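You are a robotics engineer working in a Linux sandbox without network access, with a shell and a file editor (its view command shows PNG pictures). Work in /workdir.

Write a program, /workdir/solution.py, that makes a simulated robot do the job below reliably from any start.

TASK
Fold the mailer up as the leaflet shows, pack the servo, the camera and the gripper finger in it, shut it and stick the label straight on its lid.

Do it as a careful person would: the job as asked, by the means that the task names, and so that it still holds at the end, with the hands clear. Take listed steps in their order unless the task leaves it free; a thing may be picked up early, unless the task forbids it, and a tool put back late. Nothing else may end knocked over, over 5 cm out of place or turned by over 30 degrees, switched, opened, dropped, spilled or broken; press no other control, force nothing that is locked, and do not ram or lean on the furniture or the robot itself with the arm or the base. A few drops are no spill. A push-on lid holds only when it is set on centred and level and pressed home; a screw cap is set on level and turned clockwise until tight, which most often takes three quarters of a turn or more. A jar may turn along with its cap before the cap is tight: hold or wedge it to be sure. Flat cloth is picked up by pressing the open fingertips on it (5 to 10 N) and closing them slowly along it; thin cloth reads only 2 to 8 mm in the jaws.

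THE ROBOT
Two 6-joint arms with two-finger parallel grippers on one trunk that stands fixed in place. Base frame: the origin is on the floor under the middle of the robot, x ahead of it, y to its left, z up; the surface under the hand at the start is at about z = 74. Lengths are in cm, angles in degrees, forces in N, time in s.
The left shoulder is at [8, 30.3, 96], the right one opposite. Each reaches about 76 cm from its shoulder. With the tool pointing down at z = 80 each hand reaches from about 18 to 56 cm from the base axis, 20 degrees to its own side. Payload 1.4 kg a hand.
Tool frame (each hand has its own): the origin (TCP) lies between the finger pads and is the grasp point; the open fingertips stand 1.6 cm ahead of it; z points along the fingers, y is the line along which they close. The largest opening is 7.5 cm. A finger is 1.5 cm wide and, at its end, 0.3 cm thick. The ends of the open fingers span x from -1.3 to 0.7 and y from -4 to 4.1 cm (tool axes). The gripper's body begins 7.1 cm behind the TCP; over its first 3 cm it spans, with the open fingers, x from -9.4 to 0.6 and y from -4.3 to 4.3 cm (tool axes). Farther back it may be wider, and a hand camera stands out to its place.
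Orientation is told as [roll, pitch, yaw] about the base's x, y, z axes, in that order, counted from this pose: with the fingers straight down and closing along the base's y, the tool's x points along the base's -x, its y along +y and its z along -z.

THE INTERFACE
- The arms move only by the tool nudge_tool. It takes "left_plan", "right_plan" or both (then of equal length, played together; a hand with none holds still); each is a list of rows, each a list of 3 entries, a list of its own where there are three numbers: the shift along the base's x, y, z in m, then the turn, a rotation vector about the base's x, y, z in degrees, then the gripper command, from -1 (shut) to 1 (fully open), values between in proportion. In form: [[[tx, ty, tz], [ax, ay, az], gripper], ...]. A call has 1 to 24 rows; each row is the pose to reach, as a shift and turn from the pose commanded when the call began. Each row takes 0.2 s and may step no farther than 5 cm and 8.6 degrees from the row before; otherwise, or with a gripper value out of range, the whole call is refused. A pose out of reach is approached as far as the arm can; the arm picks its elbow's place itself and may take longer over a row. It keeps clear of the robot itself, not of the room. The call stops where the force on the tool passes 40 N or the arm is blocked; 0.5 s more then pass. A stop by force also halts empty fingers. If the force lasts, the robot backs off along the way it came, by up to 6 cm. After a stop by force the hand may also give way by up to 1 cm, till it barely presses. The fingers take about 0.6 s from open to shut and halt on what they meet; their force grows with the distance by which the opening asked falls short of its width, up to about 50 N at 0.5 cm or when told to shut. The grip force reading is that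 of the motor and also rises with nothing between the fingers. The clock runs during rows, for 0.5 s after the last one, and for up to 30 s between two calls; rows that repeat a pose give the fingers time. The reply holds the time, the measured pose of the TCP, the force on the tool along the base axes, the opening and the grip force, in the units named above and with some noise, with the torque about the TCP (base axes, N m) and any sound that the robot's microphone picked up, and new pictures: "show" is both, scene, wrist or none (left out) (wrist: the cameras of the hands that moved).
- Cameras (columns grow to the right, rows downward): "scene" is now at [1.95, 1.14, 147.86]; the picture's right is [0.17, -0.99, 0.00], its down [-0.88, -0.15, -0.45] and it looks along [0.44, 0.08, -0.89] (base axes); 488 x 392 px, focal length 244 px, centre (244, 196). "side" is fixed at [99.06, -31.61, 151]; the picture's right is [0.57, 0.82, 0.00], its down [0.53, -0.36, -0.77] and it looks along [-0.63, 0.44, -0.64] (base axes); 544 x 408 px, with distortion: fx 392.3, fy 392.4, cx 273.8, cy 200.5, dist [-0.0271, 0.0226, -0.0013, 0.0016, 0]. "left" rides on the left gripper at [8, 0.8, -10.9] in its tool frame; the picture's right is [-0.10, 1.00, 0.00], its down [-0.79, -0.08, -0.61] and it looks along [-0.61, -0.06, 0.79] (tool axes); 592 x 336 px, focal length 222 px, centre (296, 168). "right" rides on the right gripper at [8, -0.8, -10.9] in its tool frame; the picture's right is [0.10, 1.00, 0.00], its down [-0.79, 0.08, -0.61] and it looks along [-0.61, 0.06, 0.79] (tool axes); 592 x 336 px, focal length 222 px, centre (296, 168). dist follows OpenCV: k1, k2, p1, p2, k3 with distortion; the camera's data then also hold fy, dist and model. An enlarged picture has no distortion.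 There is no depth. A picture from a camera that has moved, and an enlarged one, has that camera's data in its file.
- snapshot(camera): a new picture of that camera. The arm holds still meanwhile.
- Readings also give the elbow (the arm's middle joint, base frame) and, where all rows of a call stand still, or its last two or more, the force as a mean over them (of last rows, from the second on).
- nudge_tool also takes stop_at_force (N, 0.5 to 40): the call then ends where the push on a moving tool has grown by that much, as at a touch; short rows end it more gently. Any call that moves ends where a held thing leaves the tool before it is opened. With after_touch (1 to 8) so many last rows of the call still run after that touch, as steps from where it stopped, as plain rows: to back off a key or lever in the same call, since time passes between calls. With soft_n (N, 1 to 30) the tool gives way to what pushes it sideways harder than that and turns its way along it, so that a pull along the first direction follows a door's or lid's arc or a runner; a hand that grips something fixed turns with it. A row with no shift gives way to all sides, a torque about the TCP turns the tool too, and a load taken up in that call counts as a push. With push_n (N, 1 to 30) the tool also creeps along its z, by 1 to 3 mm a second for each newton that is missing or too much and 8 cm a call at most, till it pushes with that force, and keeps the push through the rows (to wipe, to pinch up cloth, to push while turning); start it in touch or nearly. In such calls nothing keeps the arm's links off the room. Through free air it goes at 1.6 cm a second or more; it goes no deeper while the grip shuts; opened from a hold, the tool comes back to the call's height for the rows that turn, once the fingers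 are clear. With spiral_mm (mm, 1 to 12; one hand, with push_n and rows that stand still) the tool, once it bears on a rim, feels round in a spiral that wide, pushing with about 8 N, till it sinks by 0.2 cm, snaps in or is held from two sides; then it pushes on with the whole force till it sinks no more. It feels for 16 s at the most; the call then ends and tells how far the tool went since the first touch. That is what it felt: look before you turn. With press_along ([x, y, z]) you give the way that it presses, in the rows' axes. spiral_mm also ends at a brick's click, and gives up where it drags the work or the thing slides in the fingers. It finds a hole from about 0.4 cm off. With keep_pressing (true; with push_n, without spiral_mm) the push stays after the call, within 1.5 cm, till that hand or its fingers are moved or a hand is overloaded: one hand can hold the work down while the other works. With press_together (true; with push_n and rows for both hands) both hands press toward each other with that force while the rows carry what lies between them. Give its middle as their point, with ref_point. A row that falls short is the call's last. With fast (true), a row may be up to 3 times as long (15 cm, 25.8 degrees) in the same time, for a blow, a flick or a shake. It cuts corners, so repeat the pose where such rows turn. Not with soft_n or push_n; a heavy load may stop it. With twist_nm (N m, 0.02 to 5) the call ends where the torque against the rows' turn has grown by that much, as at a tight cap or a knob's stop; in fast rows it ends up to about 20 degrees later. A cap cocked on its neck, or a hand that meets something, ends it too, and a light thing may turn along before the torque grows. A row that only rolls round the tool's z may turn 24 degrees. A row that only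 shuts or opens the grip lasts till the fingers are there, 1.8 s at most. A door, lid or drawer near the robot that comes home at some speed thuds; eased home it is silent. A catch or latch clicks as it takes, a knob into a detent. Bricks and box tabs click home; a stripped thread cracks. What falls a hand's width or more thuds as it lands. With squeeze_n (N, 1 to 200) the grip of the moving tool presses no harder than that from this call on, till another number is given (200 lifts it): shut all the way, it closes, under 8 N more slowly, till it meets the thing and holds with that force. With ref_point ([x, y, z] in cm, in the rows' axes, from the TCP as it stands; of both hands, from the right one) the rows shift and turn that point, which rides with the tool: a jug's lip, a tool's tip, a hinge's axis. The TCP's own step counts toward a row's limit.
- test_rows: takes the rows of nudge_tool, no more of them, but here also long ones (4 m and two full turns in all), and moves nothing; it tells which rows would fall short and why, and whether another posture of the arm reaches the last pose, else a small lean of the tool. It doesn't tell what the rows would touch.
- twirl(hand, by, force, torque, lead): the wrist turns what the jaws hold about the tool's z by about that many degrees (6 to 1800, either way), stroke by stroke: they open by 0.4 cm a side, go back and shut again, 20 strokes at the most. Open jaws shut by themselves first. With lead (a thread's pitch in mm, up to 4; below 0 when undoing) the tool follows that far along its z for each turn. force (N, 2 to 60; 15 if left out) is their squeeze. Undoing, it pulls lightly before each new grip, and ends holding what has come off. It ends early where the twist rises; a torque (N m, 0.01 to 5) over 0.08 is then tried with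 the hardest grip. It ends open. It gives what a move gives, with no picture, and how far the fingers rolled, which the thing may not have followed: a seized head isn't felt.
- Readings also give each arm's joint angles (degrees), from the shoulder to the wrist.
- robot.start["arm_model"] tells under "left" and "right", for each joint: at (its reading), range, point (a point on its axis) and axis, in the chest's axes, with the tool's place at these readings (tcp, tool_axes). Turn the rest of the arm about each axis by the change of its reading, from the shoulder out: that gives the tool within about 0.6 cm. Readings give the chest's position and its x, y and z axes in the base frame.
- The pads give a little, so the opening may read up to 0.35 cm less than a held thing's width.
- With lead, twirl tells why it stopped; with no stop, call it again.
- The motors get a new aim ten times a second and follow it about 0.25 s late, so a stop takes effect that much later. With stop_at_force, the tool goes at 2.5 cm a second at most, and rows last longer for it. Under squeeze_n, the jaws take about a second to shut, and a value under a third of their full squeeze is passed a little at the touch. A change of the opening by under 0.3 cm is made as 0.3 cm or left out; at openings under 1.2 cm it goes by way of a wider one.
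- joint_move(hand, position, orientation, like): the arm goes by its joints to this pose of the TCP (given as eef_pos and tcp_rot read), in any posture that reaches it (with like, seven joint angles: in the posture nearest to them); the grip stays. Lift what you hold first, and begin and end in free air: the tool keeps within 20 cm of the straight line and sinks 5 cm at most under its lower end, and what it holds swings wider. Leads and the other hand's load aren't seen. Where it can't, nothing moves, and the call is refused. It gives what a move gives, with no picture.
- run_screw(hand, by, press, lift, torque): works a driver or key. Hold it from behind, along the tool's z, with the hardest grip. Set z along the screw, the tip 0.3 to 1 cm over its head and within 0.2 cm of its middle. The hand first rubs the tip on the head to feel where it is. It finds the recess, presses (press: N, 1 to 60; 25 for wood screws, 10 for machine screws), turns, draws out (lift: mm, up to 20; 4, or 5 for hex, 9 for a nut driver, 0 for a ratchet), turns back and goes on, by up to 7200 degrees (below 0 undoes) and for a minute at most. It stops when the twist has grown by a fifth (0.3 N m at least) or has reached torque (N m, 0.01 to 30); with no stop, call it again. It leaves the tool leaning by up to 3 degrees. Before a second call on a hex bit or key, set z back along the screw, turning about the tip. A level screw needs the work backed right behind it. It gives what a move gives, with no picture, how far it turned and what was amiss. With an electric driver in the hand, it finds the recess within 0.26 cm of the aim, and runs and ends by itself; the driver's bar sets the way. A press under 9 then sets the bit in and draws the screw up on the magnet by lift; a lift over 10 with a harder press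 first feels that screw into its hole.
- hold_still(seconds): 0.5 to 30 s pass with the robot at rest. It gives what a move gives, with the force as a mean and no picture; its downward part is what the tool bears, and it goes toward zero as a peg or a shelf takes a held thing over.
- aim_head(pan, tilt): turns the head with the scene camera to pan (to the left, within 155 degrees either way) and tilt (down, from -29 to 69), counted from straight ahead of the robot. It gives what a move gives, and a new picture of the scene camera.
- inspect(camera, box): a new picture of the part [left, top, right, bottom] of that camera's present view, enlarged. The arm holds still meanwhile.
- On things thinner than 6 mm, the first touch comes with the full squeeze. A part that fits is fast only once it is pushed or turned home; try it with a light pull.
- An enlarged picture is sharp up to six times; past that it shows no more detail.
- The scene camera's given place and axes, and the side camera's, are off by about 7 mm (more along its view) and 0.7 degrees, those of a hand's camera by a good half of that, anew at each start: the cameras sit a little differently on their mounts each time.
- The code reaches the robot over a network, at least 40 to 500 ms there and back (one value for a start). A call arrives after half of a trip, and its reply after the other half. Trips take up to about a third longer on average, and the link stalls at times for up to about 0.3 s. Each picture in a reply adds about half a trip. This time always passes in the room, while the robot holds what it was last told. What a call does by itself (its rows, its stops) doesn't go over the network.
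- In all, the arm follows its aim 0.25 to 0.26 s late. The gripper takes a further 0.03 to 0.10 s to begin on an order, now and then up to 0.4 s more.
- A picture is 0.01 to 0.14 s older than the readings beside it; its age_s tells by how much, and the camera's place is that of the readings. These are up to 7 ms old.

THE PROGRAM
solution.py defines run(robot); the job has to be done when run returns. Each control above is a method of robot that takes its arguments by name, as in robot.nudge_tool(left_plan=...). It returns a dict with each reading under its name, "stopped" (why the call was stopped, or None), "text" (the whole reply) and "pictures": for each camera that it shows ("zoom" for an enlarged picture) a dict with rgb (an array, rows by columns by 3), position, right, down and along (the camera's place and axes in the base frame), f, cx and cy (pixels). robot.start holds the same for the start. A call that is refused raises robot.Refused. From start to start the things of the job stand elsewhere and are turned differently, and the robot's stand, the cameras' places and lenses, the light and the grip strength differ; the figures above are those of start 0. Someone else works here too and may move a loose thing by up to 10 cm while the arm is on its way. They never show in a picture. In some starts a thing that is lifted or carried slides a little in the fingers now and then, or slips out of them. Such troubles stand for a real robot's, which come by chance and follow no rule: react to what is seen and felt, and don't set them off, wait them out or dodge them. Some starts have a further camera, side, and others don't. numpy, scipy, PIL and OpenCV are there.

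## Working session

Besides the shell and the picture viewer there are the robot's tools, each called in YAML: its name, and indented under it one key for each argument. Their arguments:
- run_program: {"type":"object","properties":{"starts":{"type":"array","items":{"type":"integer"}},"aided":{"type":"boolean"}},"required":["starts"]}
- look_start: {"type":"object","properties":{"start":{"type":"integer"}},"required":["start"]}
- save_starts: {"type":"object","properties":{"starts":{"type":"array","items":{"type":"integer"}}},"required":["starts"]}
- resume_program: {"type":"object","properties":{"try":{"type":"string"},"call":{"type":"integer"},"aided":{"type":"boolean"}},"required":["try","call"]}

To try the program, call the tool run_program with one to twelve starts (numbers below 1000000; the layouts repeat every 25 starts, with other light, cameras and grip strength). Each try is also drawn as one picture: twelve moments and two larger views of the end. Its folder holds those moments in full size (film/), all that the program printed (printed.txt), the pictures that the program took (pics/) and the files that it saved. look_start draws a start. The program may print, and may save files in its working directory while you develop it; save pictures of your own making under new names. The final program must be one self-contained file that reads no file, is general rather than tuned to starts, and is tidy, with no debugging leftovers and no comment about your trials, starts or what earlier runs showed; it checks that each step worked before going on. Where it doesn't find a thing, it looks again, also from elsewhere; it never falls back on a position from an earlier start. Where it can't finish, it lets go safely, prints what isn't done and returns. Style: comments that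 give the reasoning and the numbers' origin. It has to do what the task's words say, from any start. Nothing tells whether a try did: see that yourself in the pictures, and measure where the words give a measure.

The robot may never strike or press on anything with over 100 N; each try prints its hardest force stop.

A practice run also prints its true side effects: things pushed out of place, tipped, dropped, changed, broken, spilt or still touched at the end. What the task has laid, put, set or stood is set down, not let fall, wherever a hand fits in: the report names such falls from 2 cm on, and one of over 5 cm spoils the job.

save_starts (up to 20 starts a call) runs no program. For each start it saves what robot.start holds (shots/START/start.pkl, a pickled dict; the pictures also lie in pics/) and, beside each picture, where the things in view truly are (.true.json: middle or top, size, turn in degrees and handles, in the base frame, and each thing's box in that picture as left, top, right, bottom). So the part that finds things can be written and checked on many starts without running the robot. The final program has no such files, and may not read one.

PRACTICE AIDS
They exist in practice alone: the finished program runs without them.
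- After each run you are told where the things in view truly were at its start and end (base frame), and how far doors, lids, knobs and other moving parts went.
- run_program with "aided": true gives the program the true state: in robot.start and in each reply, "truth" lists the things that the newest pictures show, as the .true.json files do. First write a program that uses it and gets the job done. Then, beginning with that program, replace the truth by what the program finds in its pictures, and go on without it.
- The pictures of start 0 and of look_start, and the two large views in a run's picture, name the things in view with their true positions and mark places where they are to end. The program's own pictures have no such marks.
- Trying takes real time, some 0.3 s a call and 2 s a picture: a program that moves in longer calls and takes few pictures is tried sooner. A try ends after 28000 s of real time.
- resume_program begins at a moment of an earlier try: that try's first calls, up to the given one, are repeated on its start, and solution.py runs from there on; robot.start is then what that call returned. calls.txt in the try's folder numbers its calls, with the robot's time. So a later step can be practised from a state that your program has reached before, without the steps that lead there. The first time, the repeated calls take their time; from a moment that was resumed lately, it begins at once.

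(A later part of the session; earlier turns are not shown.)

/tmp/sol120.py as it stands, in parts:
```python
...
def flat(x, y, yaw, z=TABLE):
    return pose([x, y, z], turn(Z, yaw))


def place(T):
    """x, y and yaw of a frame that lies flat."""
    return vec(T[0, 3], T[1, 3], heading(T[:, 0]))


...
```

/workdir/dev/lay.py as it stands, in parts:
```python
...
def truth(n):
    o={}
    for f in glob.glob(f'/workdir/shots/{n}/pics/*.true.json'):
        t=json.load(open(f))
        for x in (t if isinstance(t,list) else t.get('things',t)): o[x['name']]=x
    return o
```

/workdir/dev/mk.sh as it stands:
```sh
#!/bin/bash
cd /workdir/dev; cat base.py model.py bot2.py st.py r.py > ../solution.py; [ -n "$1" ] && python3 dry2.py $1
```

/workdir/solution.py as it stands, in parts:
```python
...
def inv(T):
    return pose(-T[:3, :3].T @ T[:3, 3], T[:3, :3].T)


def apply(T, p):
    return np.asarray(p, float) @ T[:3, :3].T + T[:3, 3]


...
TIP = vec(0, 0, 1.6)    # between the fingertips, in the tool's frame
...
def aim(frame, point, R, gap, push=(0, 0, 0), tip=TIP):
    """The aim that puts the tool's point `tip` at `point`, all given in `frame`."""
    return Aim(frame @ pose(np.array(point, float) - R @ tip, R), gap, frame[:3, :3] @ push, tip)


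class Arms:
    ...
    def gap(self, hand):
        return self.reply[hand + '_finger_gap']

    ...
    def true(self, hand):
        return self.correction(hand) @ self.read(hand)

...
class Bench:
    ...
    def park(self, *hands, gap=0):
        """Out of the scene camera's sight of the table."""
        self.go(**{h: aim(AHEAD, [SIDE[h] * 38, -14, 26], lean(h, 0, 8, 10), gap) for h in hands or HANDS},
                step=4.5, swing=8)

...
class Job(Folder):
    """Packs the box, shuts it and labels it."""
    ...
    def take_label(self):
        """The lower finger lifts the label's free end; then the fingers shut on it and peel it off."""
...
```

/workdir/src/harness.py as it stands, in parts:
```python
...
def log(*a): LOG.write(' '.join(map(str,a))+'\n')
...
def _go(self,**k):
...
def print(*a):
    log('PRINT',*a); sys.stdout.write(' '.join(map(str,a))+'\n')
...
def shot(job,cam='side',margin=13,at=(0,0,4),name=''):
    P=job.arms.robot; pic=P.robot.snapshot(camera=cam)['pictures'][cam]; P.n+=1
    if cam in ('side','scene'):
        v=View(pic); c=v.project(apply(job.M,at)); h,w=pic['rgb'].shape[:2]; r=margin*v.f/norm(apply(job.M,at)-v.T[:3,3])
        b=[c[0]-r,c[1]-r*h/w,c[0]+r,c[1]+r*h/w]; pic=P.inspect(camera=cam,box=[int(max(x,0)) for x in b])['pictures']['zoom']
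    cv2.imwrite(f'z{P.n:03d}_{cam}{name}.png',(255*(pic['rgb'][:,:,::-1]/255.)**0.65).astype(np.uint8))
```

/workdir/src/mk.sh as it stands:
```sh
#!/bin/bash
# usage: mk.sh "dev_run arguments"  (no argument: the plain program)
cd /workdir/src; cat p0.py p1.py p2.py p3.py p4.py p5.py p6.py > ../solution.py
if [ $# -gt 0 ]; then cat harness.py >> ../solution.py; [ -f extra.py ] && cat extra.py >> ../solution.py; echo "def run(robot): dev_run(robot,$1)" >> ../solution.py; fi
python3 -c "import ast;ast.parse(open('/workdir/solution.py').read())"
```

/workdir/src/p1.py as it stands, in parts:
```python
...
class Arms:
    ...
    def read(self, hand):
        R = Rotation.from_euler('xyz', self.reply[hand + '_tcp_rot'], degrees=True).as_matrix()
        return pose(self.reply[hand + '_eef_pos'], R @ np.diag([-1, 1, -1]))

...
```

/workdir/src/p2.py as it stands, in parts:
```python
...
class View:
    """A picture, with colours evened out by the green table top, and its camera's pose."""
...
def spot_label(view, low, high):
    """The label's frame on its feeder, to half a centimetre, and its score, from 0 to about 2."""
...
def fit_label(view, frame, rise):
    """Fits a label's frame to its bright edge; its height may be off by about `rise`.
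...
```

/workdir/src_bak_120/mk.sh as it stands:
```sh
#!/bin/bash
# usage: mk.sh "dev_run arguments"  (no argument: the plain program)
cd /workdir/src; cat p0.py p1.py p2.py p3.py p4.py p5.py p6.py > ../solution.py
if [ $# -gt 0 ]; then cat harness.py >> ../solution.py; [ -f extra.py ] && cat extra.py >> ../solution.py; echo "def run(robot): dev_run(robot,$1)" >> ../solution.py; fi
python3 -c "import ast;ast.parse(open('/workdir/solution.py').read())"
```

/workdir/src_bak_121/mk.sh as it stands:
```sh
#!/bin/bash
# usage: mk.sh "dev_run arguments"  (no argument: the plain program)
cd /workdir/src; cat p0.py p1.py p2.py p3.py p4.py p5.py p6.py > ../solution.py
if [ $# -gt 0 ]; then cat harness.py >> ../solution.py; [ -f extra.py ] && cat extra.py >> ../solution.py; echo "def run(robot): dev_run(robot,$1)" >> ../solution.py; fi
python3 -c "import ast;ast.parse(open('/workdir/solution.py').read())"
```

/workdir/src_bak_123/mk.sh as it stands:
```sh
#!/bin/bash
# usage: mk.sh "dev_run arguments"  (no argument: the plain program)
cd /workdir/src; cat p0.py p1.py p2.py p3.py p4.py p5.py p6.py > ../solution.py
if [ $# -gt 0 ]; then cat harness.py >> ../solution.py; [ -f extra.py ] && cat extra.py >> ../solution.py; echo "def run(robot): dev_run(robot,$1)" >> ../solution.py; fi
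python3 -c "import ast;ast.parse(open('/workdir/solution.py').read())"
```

View /tmp/end_123.png

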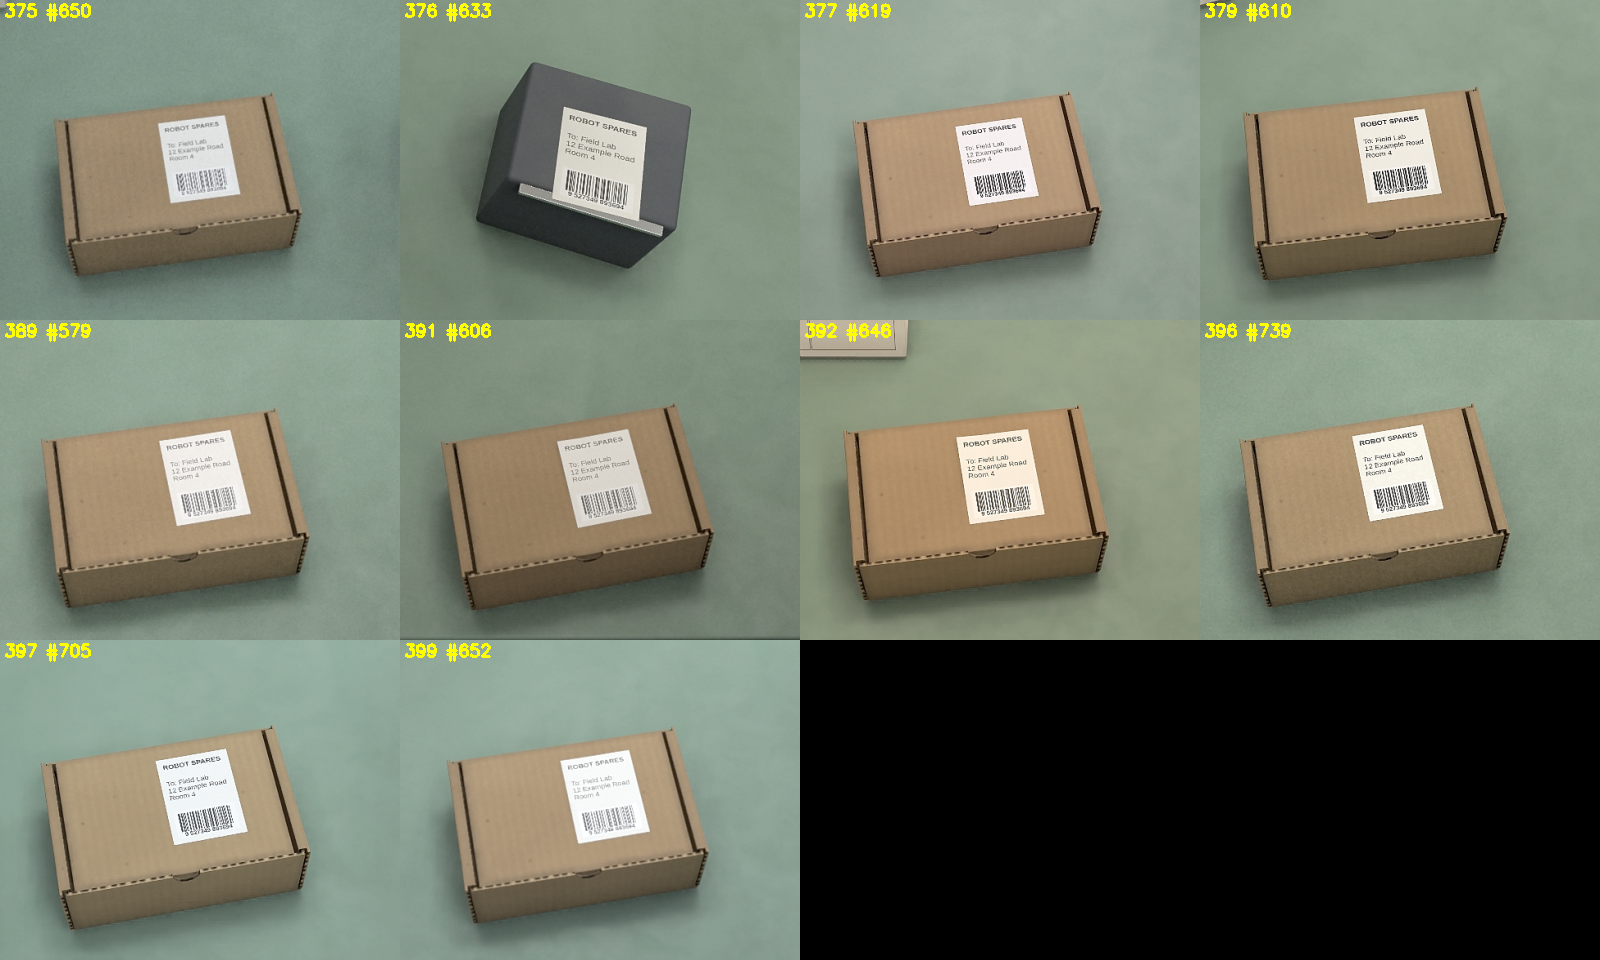

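View /tmp/packed_123.png

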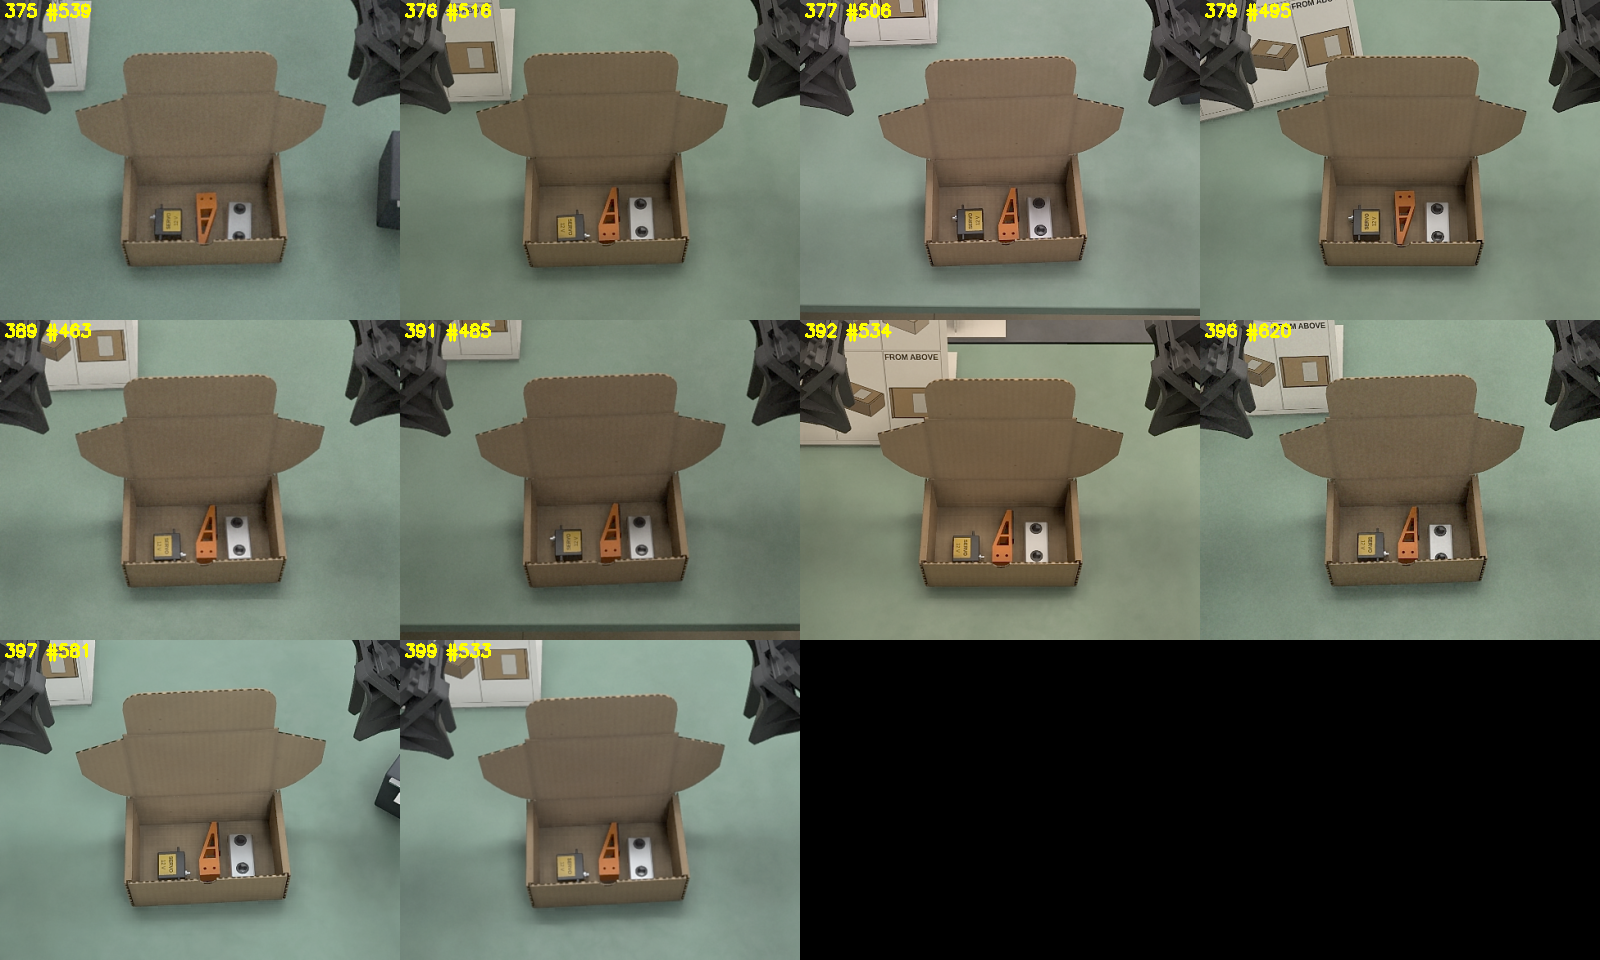

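```bash
cd /workdir; python3 - <<'E'
import cv2,numpy as np,glob
def hand(run):
    fs=sorted(glob.glob(f'/workdir/runs/{run}/pics/*_right.png')); return cv2.imread(fs[-1])
ims=[]
for s in (376,375,396,392):
    im=hand(f'123_start{s}'); im=cv2.resize(im[20:320,130:470],None,fx=2,fy=2,interpolation=cv2.INTER_CUBIC); cv2.putText(im,str(s),(5,25),0,0.9,(0,255,255),2); ims.append(im)
z=[cv2.resize(cv2.imread(f'/workdir/runs/123_start376/pics/{n}.png'),(680,600)) for n in ('590_zoom','612_zoom')]
cv2.imwrite('/tmp/m2.png',np.vstack([np.hstack(ims[:3]),np.hstack([ims[3]]+z)]))
E
cat > /tmp/lab.py <<'E'
import sys,json,glob,cv2,numpy as np
sys.path.insert(0,'/workdir'); from solution import *
np.set_printoptions(suppress=True,precision=2)
def pic(f):
    j=json.load(open(f[:-3]+'json')); j['rgb']=cv2.imread(f)[:,:,::-1].copy(); return j
d='/workdir/runs/123_start376/pics/'
print(open(d+'592_right.json').read()[:600])
for sc,zm in (('589_scene','590_zoom'),('622_scene','623_zoom'),('626_scene','627_zoom'),('632_scene','633_zoom')):
    v=View(pic(d+sc+'.png')); s,F=spot_label(v,(15,-70),(80,20)); F2,sh=fit_label(View(pic(d+zm+'.png')),F,0.003); print(sc,s,place(F),place(F2),sh)
v=View(pic(d+'592_right.png')); F,sh=fit_label(v,flat(35,-35,-111,81.5),0.03); print(place(F),F[2,3],sh)
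E
python3 /tmp/lab.py; ls runs/123_start376/film
```

```text
{"position": [20.96, -38.53, 97.76], "right": [-0.7787, 0.3066, -0.5474], "down": [-0.0404, 0.8461, 0.5314], "along": [0.6261, 0.436, -0.6465], "f": 222.2, "cx": 296.0, "cy": 168.0, "age_s": 0.136}
589_scene 1.8167695999145508 [  36.8  -35.  -108. ] [  36.52  -35.03 -110.48] 0.782608695652174
622_scene 1.613976001739502 [ 39.6 -36.2  66. ] [ 39.25 -36.13  72.39] 0.9347826086956522
626_scene 1.5876153707504272 [ 39.6 -36.6  66. ] [ 39.25 -36.48  72.39] 0.782608695652174
632_scene 1.602047324180603 [ 39.6 -36.2  66. ] [ 39.25 -36.13  72.38] 0.9239130434782609
[  33.97  -35.3  -115.47] 82.90534449080612 0.9021739130434783
00_0s.png
01_46s.png
02_93s.png
03_134s.png
04_201s.png
05_303s.png
06_470s.png
07_613s.png
08_757s.png
09_888s.png
10_1007s.png
11_1023s.png
```

View /tmp/m2.png

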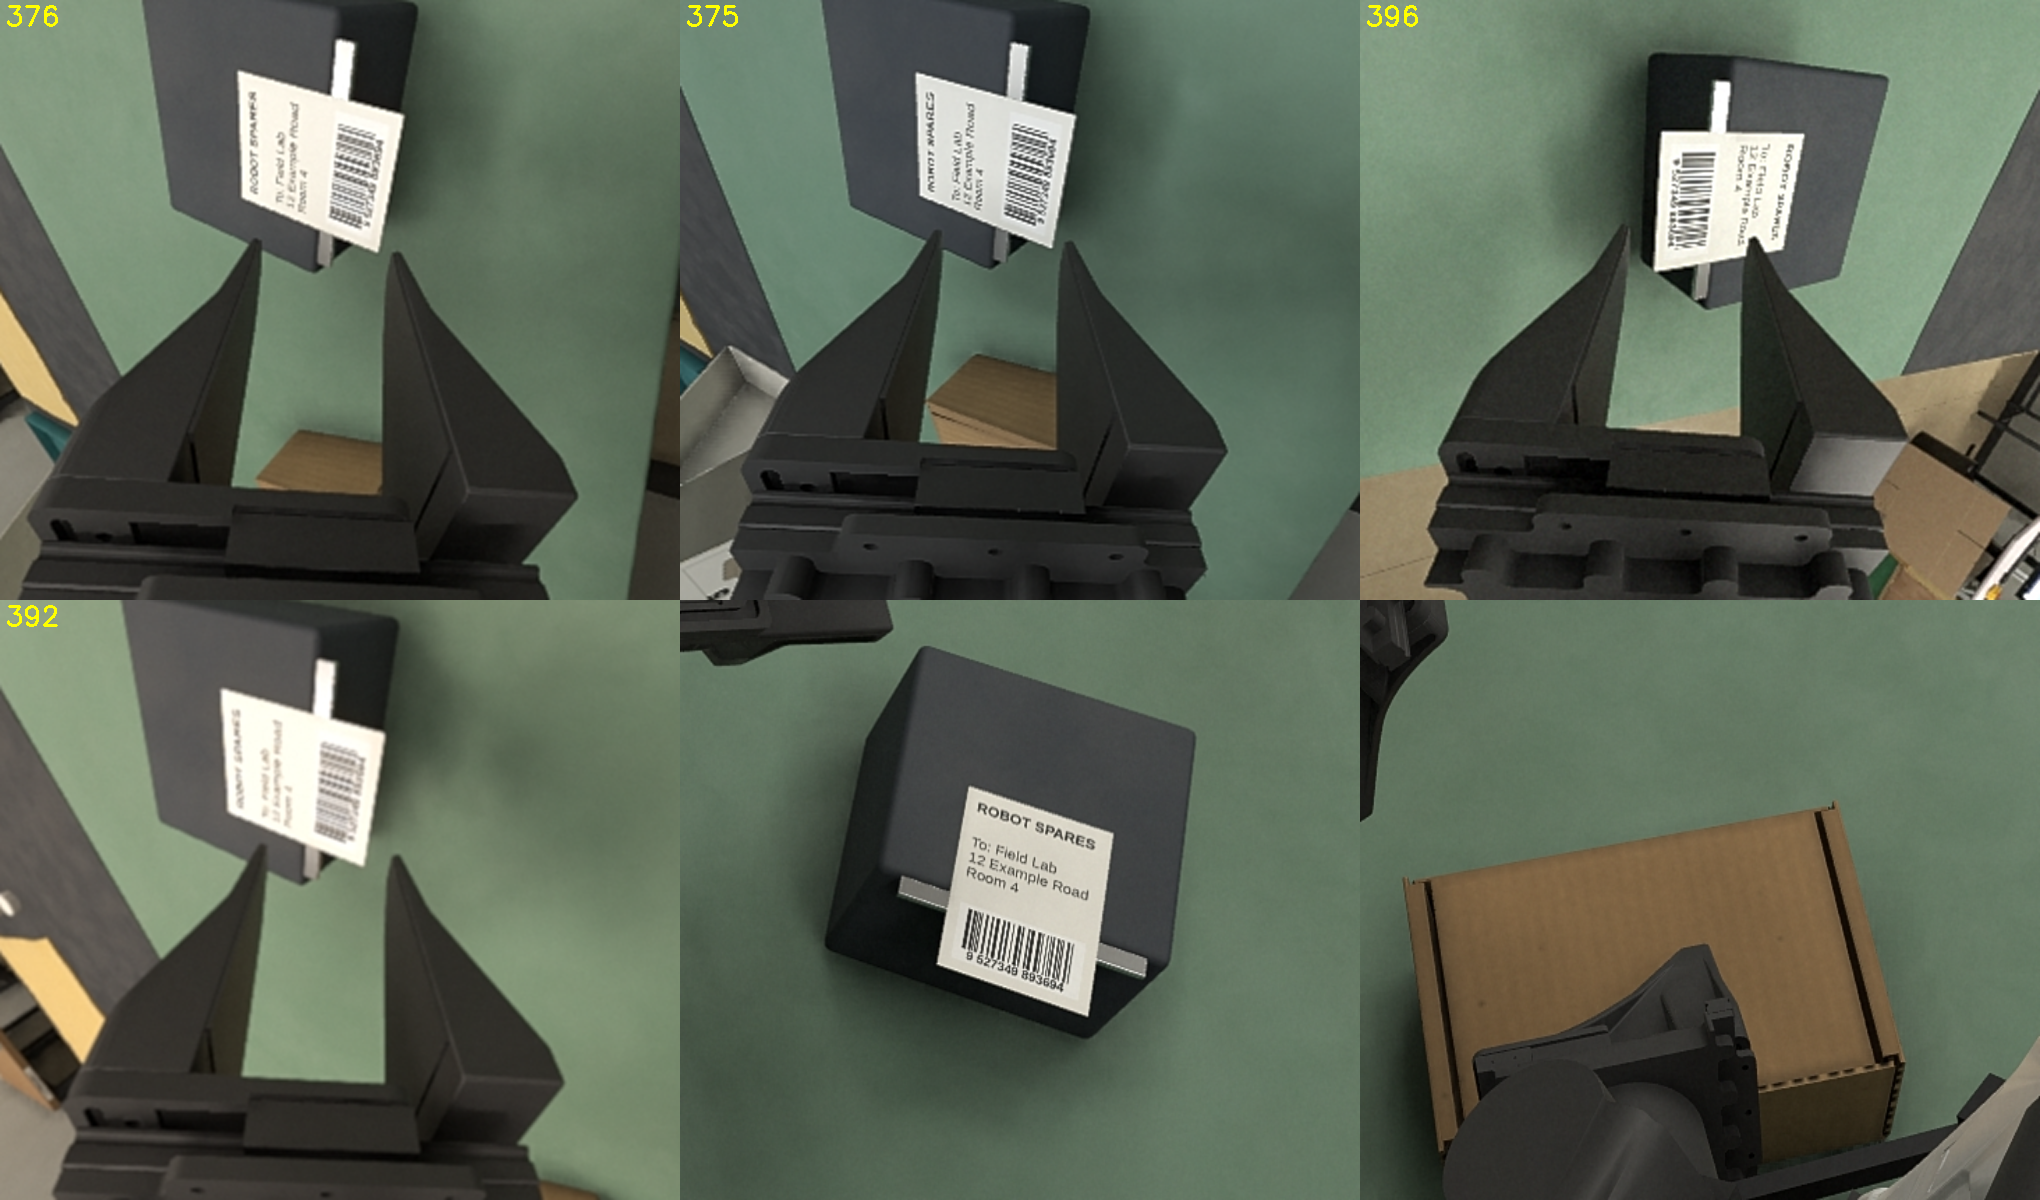

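```bash
cd /workdir/src; cp ../solution.py /workdir/solution_123.py; ls ../runs/123_start376/pics/000*png; cat > extra.py <<'E'
_steps=Job.steps
Job.steps=lambda self:_steps(self)[:3]+[('label',[self.test_label])]
def test_label(self):
    self.park()
    def g(**k):
        r=_go(self,**k); t=PROXY.truth.get('label')
        if self.label is not None and 'right' in k:
            a=self.arms.aim['right']; tip=apply(inv(self.label)@self.arms.true('right'),TIP); want=apply(inv(self.label)@a.T,TIP)
            log('    tip-want',np.round(tip-want,2).tolist(),'want',np.round(want,2).tolist(),'gap',self.arms.gap('right'),'label',t and (t['centre'],t['yaw'],t['tilt']))
            if want[2]<5 and 'side' in PROXY.start['pictures']:
                M=self.M; self.M=self.label; shot(self,'side',7,(0,-2,0)); self.M=M
        return r
    self.go=g
    self.take_label(); del self.go
    PROXY.snapshot(camera='scene'); log('END',PROXY.truth.get('label'))
Job.test_label=test_label
E
./mk.sh "tries=1"
```

```text
../runs/123_start376/pics/000_left.png
../runs/123_start376/pics/000_right.png
../runs/123_start376/pics/000_scene.png
../runs/123_start376/pics/000_side.png
```

run_program:
  starts: [376]
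  aided: true

```text
start 376: the program ran to its end; ended at 267 s after 134 calls; force stops 0; side effects: spares label is still touched; picture: runs/124_start376/film.png
truly, at the start (base frame, cm): mailer middle [47.2, -1.9, 74.1], turned -158.0 degrees; servo middle [35.4, 14.1, 74.9], turned 149.0 degrees; mailer inside top [47.3, -2.3, 74.3], turned -158.0 degrees; camera middle [39.6, 45.6, 74.9], turned 102.0 degrees; gripper finger middle [42.2, 35.6, 74.9], turned -24.0 degrees; label middle [35.0, -35.0, 81.5], turned -111.0 degrees; label feeder middle [39.0, -36.5, 77.7], turned -111.0 degrees; mailer front wall middle [43.7, 6.9, 74.1], turned to 0.0 degrees (shut 90.0, open 0.0); mailer right front ear middle [32.3, 2.3, 74.1], turned to -0.0 degrees (shut 90.0, open 0.0); mailer right lid wing middle [43.8, -23.7, 74.1], turned to 0.0 degrees (shut 90.0, open 0.0); mailer left front ear middle [55.1, 11.4, 74.1], turned to -0.0 degrees (shut 90.0, open 0.0); mailer right back ear middle [39.3, -15.2, 74.1], turned to 0.0 degrees (shut 90.0, open 0.0); mailer tuck flap middle [57.6, -27.9, 74.1], turned to -0.0 degrees (shut 90.0, open 0.0); mailer right outer wall middle [34.9, -6.8, 74.1], turned to 0.0 degrees (shut 90.0, open 0.0); mailer right inner wall middle [28.0, -9.6, 74.1], turned to 0.0 degrees (shut 90.0, open 0.0); mailer right wall top middle [31.4, -8.2, 74.1], turned to 0.0 degrees (shut 90.0, open 0.0)
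truly, at the end (base frame, cm): mailer middle [41.2, 2.5, 74.2], turned -95.0 degrees; servo middle [50.1, 31.7, 74.9], turned -88.0 degrees; mailer inside top [41.6, 2.5, 74.3], turned -95.0 degrees; camera middle [39.6, 45.6, 74.9], turned 102.0 degrees; gripper finger middle [41.8, 36.3, 74.9], turned -1.0 degrees; label middle [36.2, -35.5, 89.8], turned -111.0 degrees; label feeder middle [39.0, -36.5, 77.7], turned -111.0 degrees; mailer right inner wall middle [39.4, -18.0, 74.2], turned to -0.0 degrees (shut 90.0, open 0.0); mailer right wall top middle [39.7, -14.4, 74.2], turned to 0.1 degrees (shut 90.0, open 0.0); mailer right outer wall middle [40.1, -10.6, 74.2], turned to 0.0 degrees (shut 90.0, open 0.0); mailer right front ear middle [30.8, -8.8, 74.2], turned to -0.0 degrees (shut 90.0, open 0.0); mailer right back ear middle [49.5, -10.5, 74.2], turned to 0.1 degrees (shut 90.0, open 0.0); mailer left inner wall middle [43.1, 23.1, 74.2], turned to -0.0 degrees (shut 90.0, open 0.0); mailer left front ear middle [33.0, 15.6, 74.2], turned to -0.0 degrees (shut 90.0, open 0.0); mailer left wall top middle [42.8, 19.5, 74.2], turned to 0.0 degrees (shut 90.0, open 0.0); mailer left outer wall middle [42.4, 15.7, 74.2], turned to 0.0 degrees (shut 90.0, open 0.0)
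truly, parts that move: mailer front wall turns from 90 (shut) to 0 (open) degrees: 0 at the start, 0 to 0.1 on the way, 0 at the end; mailer right front ear turns from 90 (shut) to 0 (open) degrees: -0 at the start, -0 to 0.1 on the way, -0 at the end; mailer right lid wing turns from 90 (shut) to 0 (open) degrees: 0 at the start, 0 to 0.1 on the way, 0.1 at the end; mailer left front ear turns from 90 (shut) to 0 (open) degrees: -0 at the start, -0 to 0.1 on the way, -0 at the end; mailer right back ear turns from 90 (shut) to 0 (open) degrees: 0 at the start, 0 to 0.1 on the way, 0.1 at the end; mailer tuck flap turns from 90 (shut) to 0 (open) degrees: -0 at the start, -0 to -0 on the way, -0 at the end; mailer right outer wall turns from 90 (shut) to 0 (open) degrees: 0 at the start, 0 to 0 on the way, 0 at the end; mailer right inner wall turns from 90 (shut) to 0 (open) degrees: 0 at the start, 0 to 0 on the way, -0 at the end
```

```bash
cd /workdir; cp solution_123.py solution.py; cd runs/124_start376; grep "^CAL" log.txt | cut -c1-230; sed -n '/^=== 3,0/,$p' log.txt | cut -c1-200; python3 - <<'E'
import cv2,glob,numpy as np
fs=sorted(glob.glob('z*.png')); ims=[cv2.resize(cv2.imread(f),(520,390)) for f in fs]
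for im,f in zip(ims,fs): cv2.putText(im,f[:4],(5,20),0,0.7,(0,255,255),2)
while len(ims)%3: ims.append(ims[0]*0)
cv2.imwrite('/tmp/m2.png',np.vstack([np.hstack(ims[i:i+3]) for i in range(0,len(ims),3)]))
E
```

```text
CAL [  46.7   -1.9 -158.2] ([47.2, -1.9, 74.1], -158.0) [261, 174, 202, 195, 159, 93, 170, 231, 199, 68, 156] {'left': array([-0.4, -1.7,  3.6,  0.5,  0.7, -0.4]), 'right': array([ 0.2, -0.5,  1.6, -0.2,  0.3, -4.9])}
CAL [ 40.7   2.5 -95. ] ([41.2, 2.5, 74.2], -95.0) [257, 194, 208, 190, 207, 118, 142, 198, 193, 138, 150] {'left': array([-0.4, -1.2,  2.3,  1.1, -0.2, -0.3]), 'right': array([ 0.1, -1.5,  3.2, -0.5,  0.8, -5.9])}
=== 3,0 label call 106 t 231 05:57:55
107   l[-34.0,-18.8,25.9] e[0.1,0,-0.1] F[0,-1,0] g00 r[41.7,-12.4,26.0] e[0,-0.2,0] F[0,0,-1] g00  
109 LABEL 1.00 [  34.6  -35.1 -110.5] 81.50 ([35.0, -35.0, 81.5], -111.0)
110   r[36.7,-7.8,12.4] e[0,-0.2,-0.2] F[0,1,1] g4.00  
    tip-want [0.1, -0.22, -0.16] want [0.0, -4.82, 5.09] gap 4.0 label ([35.0, -35.0, 81.5], -111.0, 0)
111 LABEL 0.98 [  34.1  -35.  -110.2] 81.25 ([35.0, -35.0, 81.5], -111.0)
113   r[36.9,-7.5,6.9] e[-0.1,-0.5,-0.2] F[0,-1,2] g4.00  
    tip-want [0.06, -0.54, -0.15] want [-0.0, -3.72, -0.21] gap 4.0 label ([35.0, -35.0, 81.5], -111.0, 0)
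117   r[37.1,-6.8,6.9] e[0.1,-0.1,-0.2] F[-1,-1,-1] g4.00  
    tip-want [0.11, -0.03, -0.19] want [-0.0, -3.52, -0.21] gap 4.0 label ([35.0, -35.0, 81.5], -111.0, 0)
121   r[37.4,-5.1,7.2] e[0,0.2,0.1] F[1,-1,0] g4.00  
    tip-want [-0.08, 0.15, 0.11] want [0.0, -1.97, -0.21] gap 4.0 label ([35.0, -35.0, 81.5], -111.0, 0)
124   r[37.6,-3.9,9.1] e[-0.1,0.1,0.1] F[-1,-1,0] g4.00  LAB(35.4,-35.1,8.6,-111) 
    tip-want [-0.17, 0.07, 0.13] want [0.0, -0.67, 1.69] gap 4.0 label ([35.4, -35.1, 82.6], -111.0, 0)
128   r[37.5,-5.2,8.1] e[0.2,0.4,0.3] F[1,1,1] g02  
    tip-want [0.09, 0.41, 0.28] want [0.0, -2.35, 0.6] gap 0.02 label ([35.5, -35.2, 82.7], -111.0, 1)
132   r[38.2,-2.8,13.3] e[0.1,0.1,0.1] F[0,0,-1] g02  LAB(36.4,-35.5,11.7,-111,t60) 
    tip-want [0.05, 0.1, 0.06] want [0.0, 0.5, 6.0] gap 0.02 label ([36.4, -35.5, 85.7], -111.0, 60)
133   r[38.2,-2.8,17.3] e[0.1,0,0] F[0,0,0] g02  LAB(36.2,-35.5,15.8,-111,t60) 
    tip-want [0.08, 0.04, 0.05] want [0.0, 0.5, 10.0] gap 0.02 label ([36.2, -35.5, 89.8], -111.0, 60)
END {'name': 'label', 'centre': [36.2, -35.5, 89.8], 'size': [6.0, 8.0, 0.0], 'yaw': -111.0, 'tilt': 60, 'foot_top_z': [86.3, 93.3]}
=== end call 134 t 266 05:59:11
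STATE Rw=0 Rbe=0 Ri=-0 Rt=0 Ro=0 flap=-0 lid=0 F=0 Rfe=-0 B=0 Lfe=-0 Lo=0 Lt=0 Li=-0 Lbe=0
```

View /tmp/m2.png

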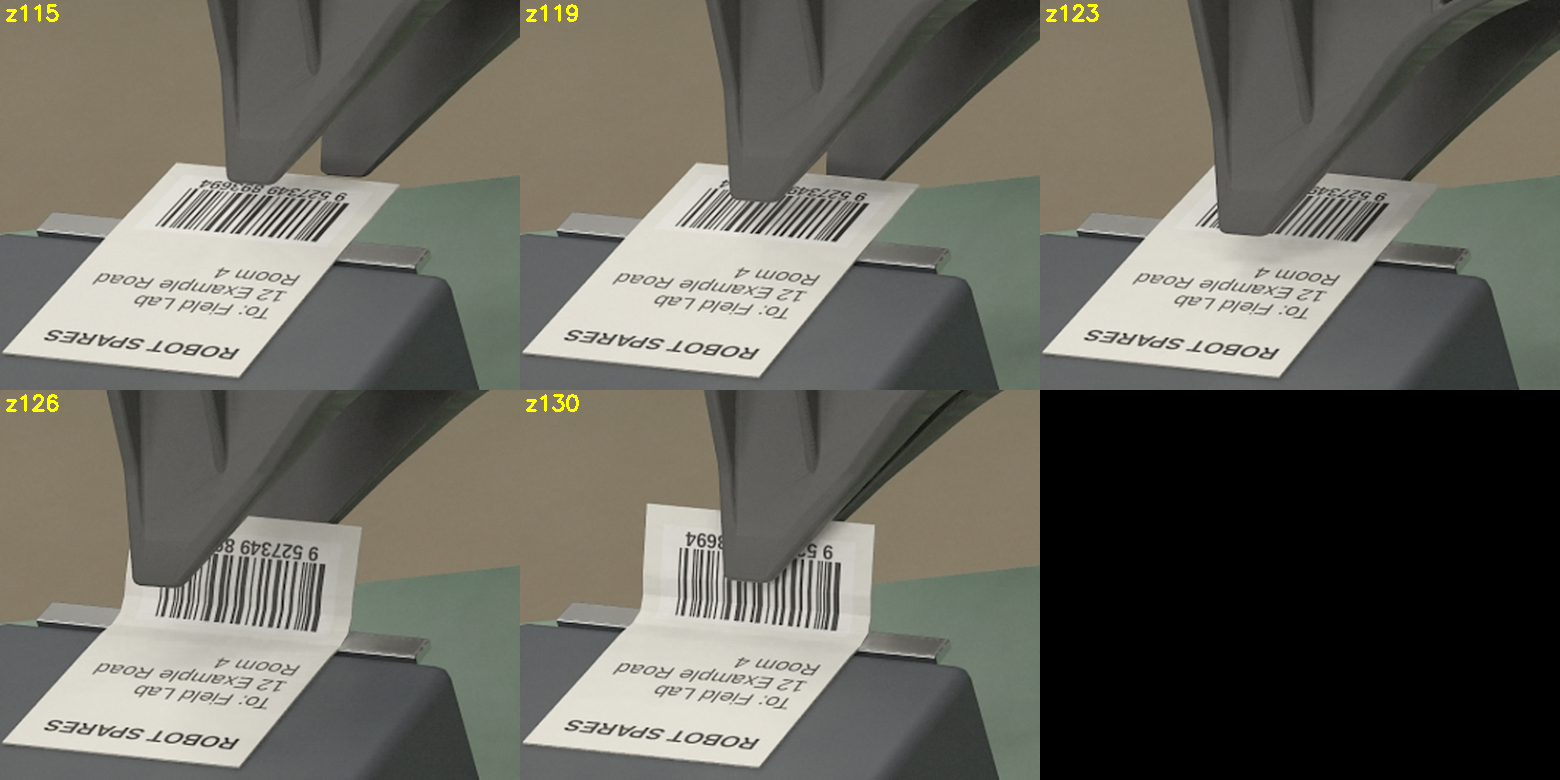

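```bash
cd /workdir && cmp solution.py solution_123.py && echo SAME && python3 -c "import ast;ast.parse(open('solution.py').read());print('parses')" && wc -l solution.py && grep -nE "open\(|truth|pickle|imwrite|np\.load|np\.save|\.save\(|start [0-9]+|trial|batch|earlier run|TODO|debug|DEBUG" solution.py; grep -nE "^(import|from) " solution.py; grep -n "print(" solution.py
```

```text
SAME
parses
2306 solution.py
1858:        def press_open():
1871:                press_open()
1887:            press_open()
6:import copy
7:import itertools
8:from contextlib import suppress
9:from functools import partial
11:import cv2
12:import numpy as np
13:from scipy.ndimage import map_coordinates
14:from scipy.optimize import least_squares
15:from scipy.spatial.distance import cdist
16:from scipy.spatial.transform import Rotation
893:def footprint(frame, outlines, margin=0):
1072:        other = ~colour['table'] & ~footprint(self.M, OUTLINES, 1.5)
1076:            other &= ~footprint(self.spares[name], [disc(0, 0, 6.5)])
1080:            other &= ~footprint(np.eye(4), [cv2.convexHull(hidden)[:, 0]], 2.5)
1092:        heights = np.maximum(self.fixtures - slack, (LABEL_LEVEL - TABLE) * footprint(self.label, [FEEDER, LABEL]))
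1094:            heights = np.maximum(heights, SPARE_HEIGHT * footprint(self.spares[name], SPARES[name]['outline']))
1098:                heights = np.maximum(heights, top * footprint(T, [outline]))
1226:        taken = (self.heights(1.5, set(self.spares) - {name}) > 0) | keep_out | footprint(self.M, OUTLINES, 2)
1231:        spots = [F for F in spots if not (taken & footprint(F, SPARES[name]['outline'], 0.5)).any()]
1265:        taken = (heights > 0) | footprint(self.M, OUTLINES)
1269:            swept = np.any([footprint(pose(far * way) @ start, SPARES[name]['outline']) for far in range(2, 8)], 0)
1304:                room = footprint(W, OUTLINES + [box(-31, 31, -2, 10), box(-27.5, 27.5, -14, 10)])
1314:        spares = [footprint(frame, SPARES[name]['outline'], 1.5) for name, frame in self.spares.items()]
1338:        card = grown((~footprint(middle, OUTLINES, 0.5) | footprint(middle, SLOTS, 0.5)).astype(np.uint8), 4) == 0
1375:        zone = np.any([footprint(F, OUTLINES + [box(-29, 29, -2, 4)], 1.5) for F in (self.work, self.fold_place)], 0)
1381:            swept = np.any([zone] + [footprint(F, OUTLINES, 1) for F in route], 0)
1382:            in_way = [n for n in movable if (footprint(self.spares[n], SPARES[n]['outline']) & swept).any()]
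1901:                print(f'Trouble with the {hand} wall: {trouble}.')
1994:                self.set_aside(name, footprint(self.M, [box(-20, 20, -14, 14)]))
2300:                print(f'Trouble in {what}: {trouble}.')
2304:            print('Not done: ' + ', '.join(what for what, _ in steps[done:]) + '.')
2306:    print('The mailer is folded, packed, shut and labelled.')
```

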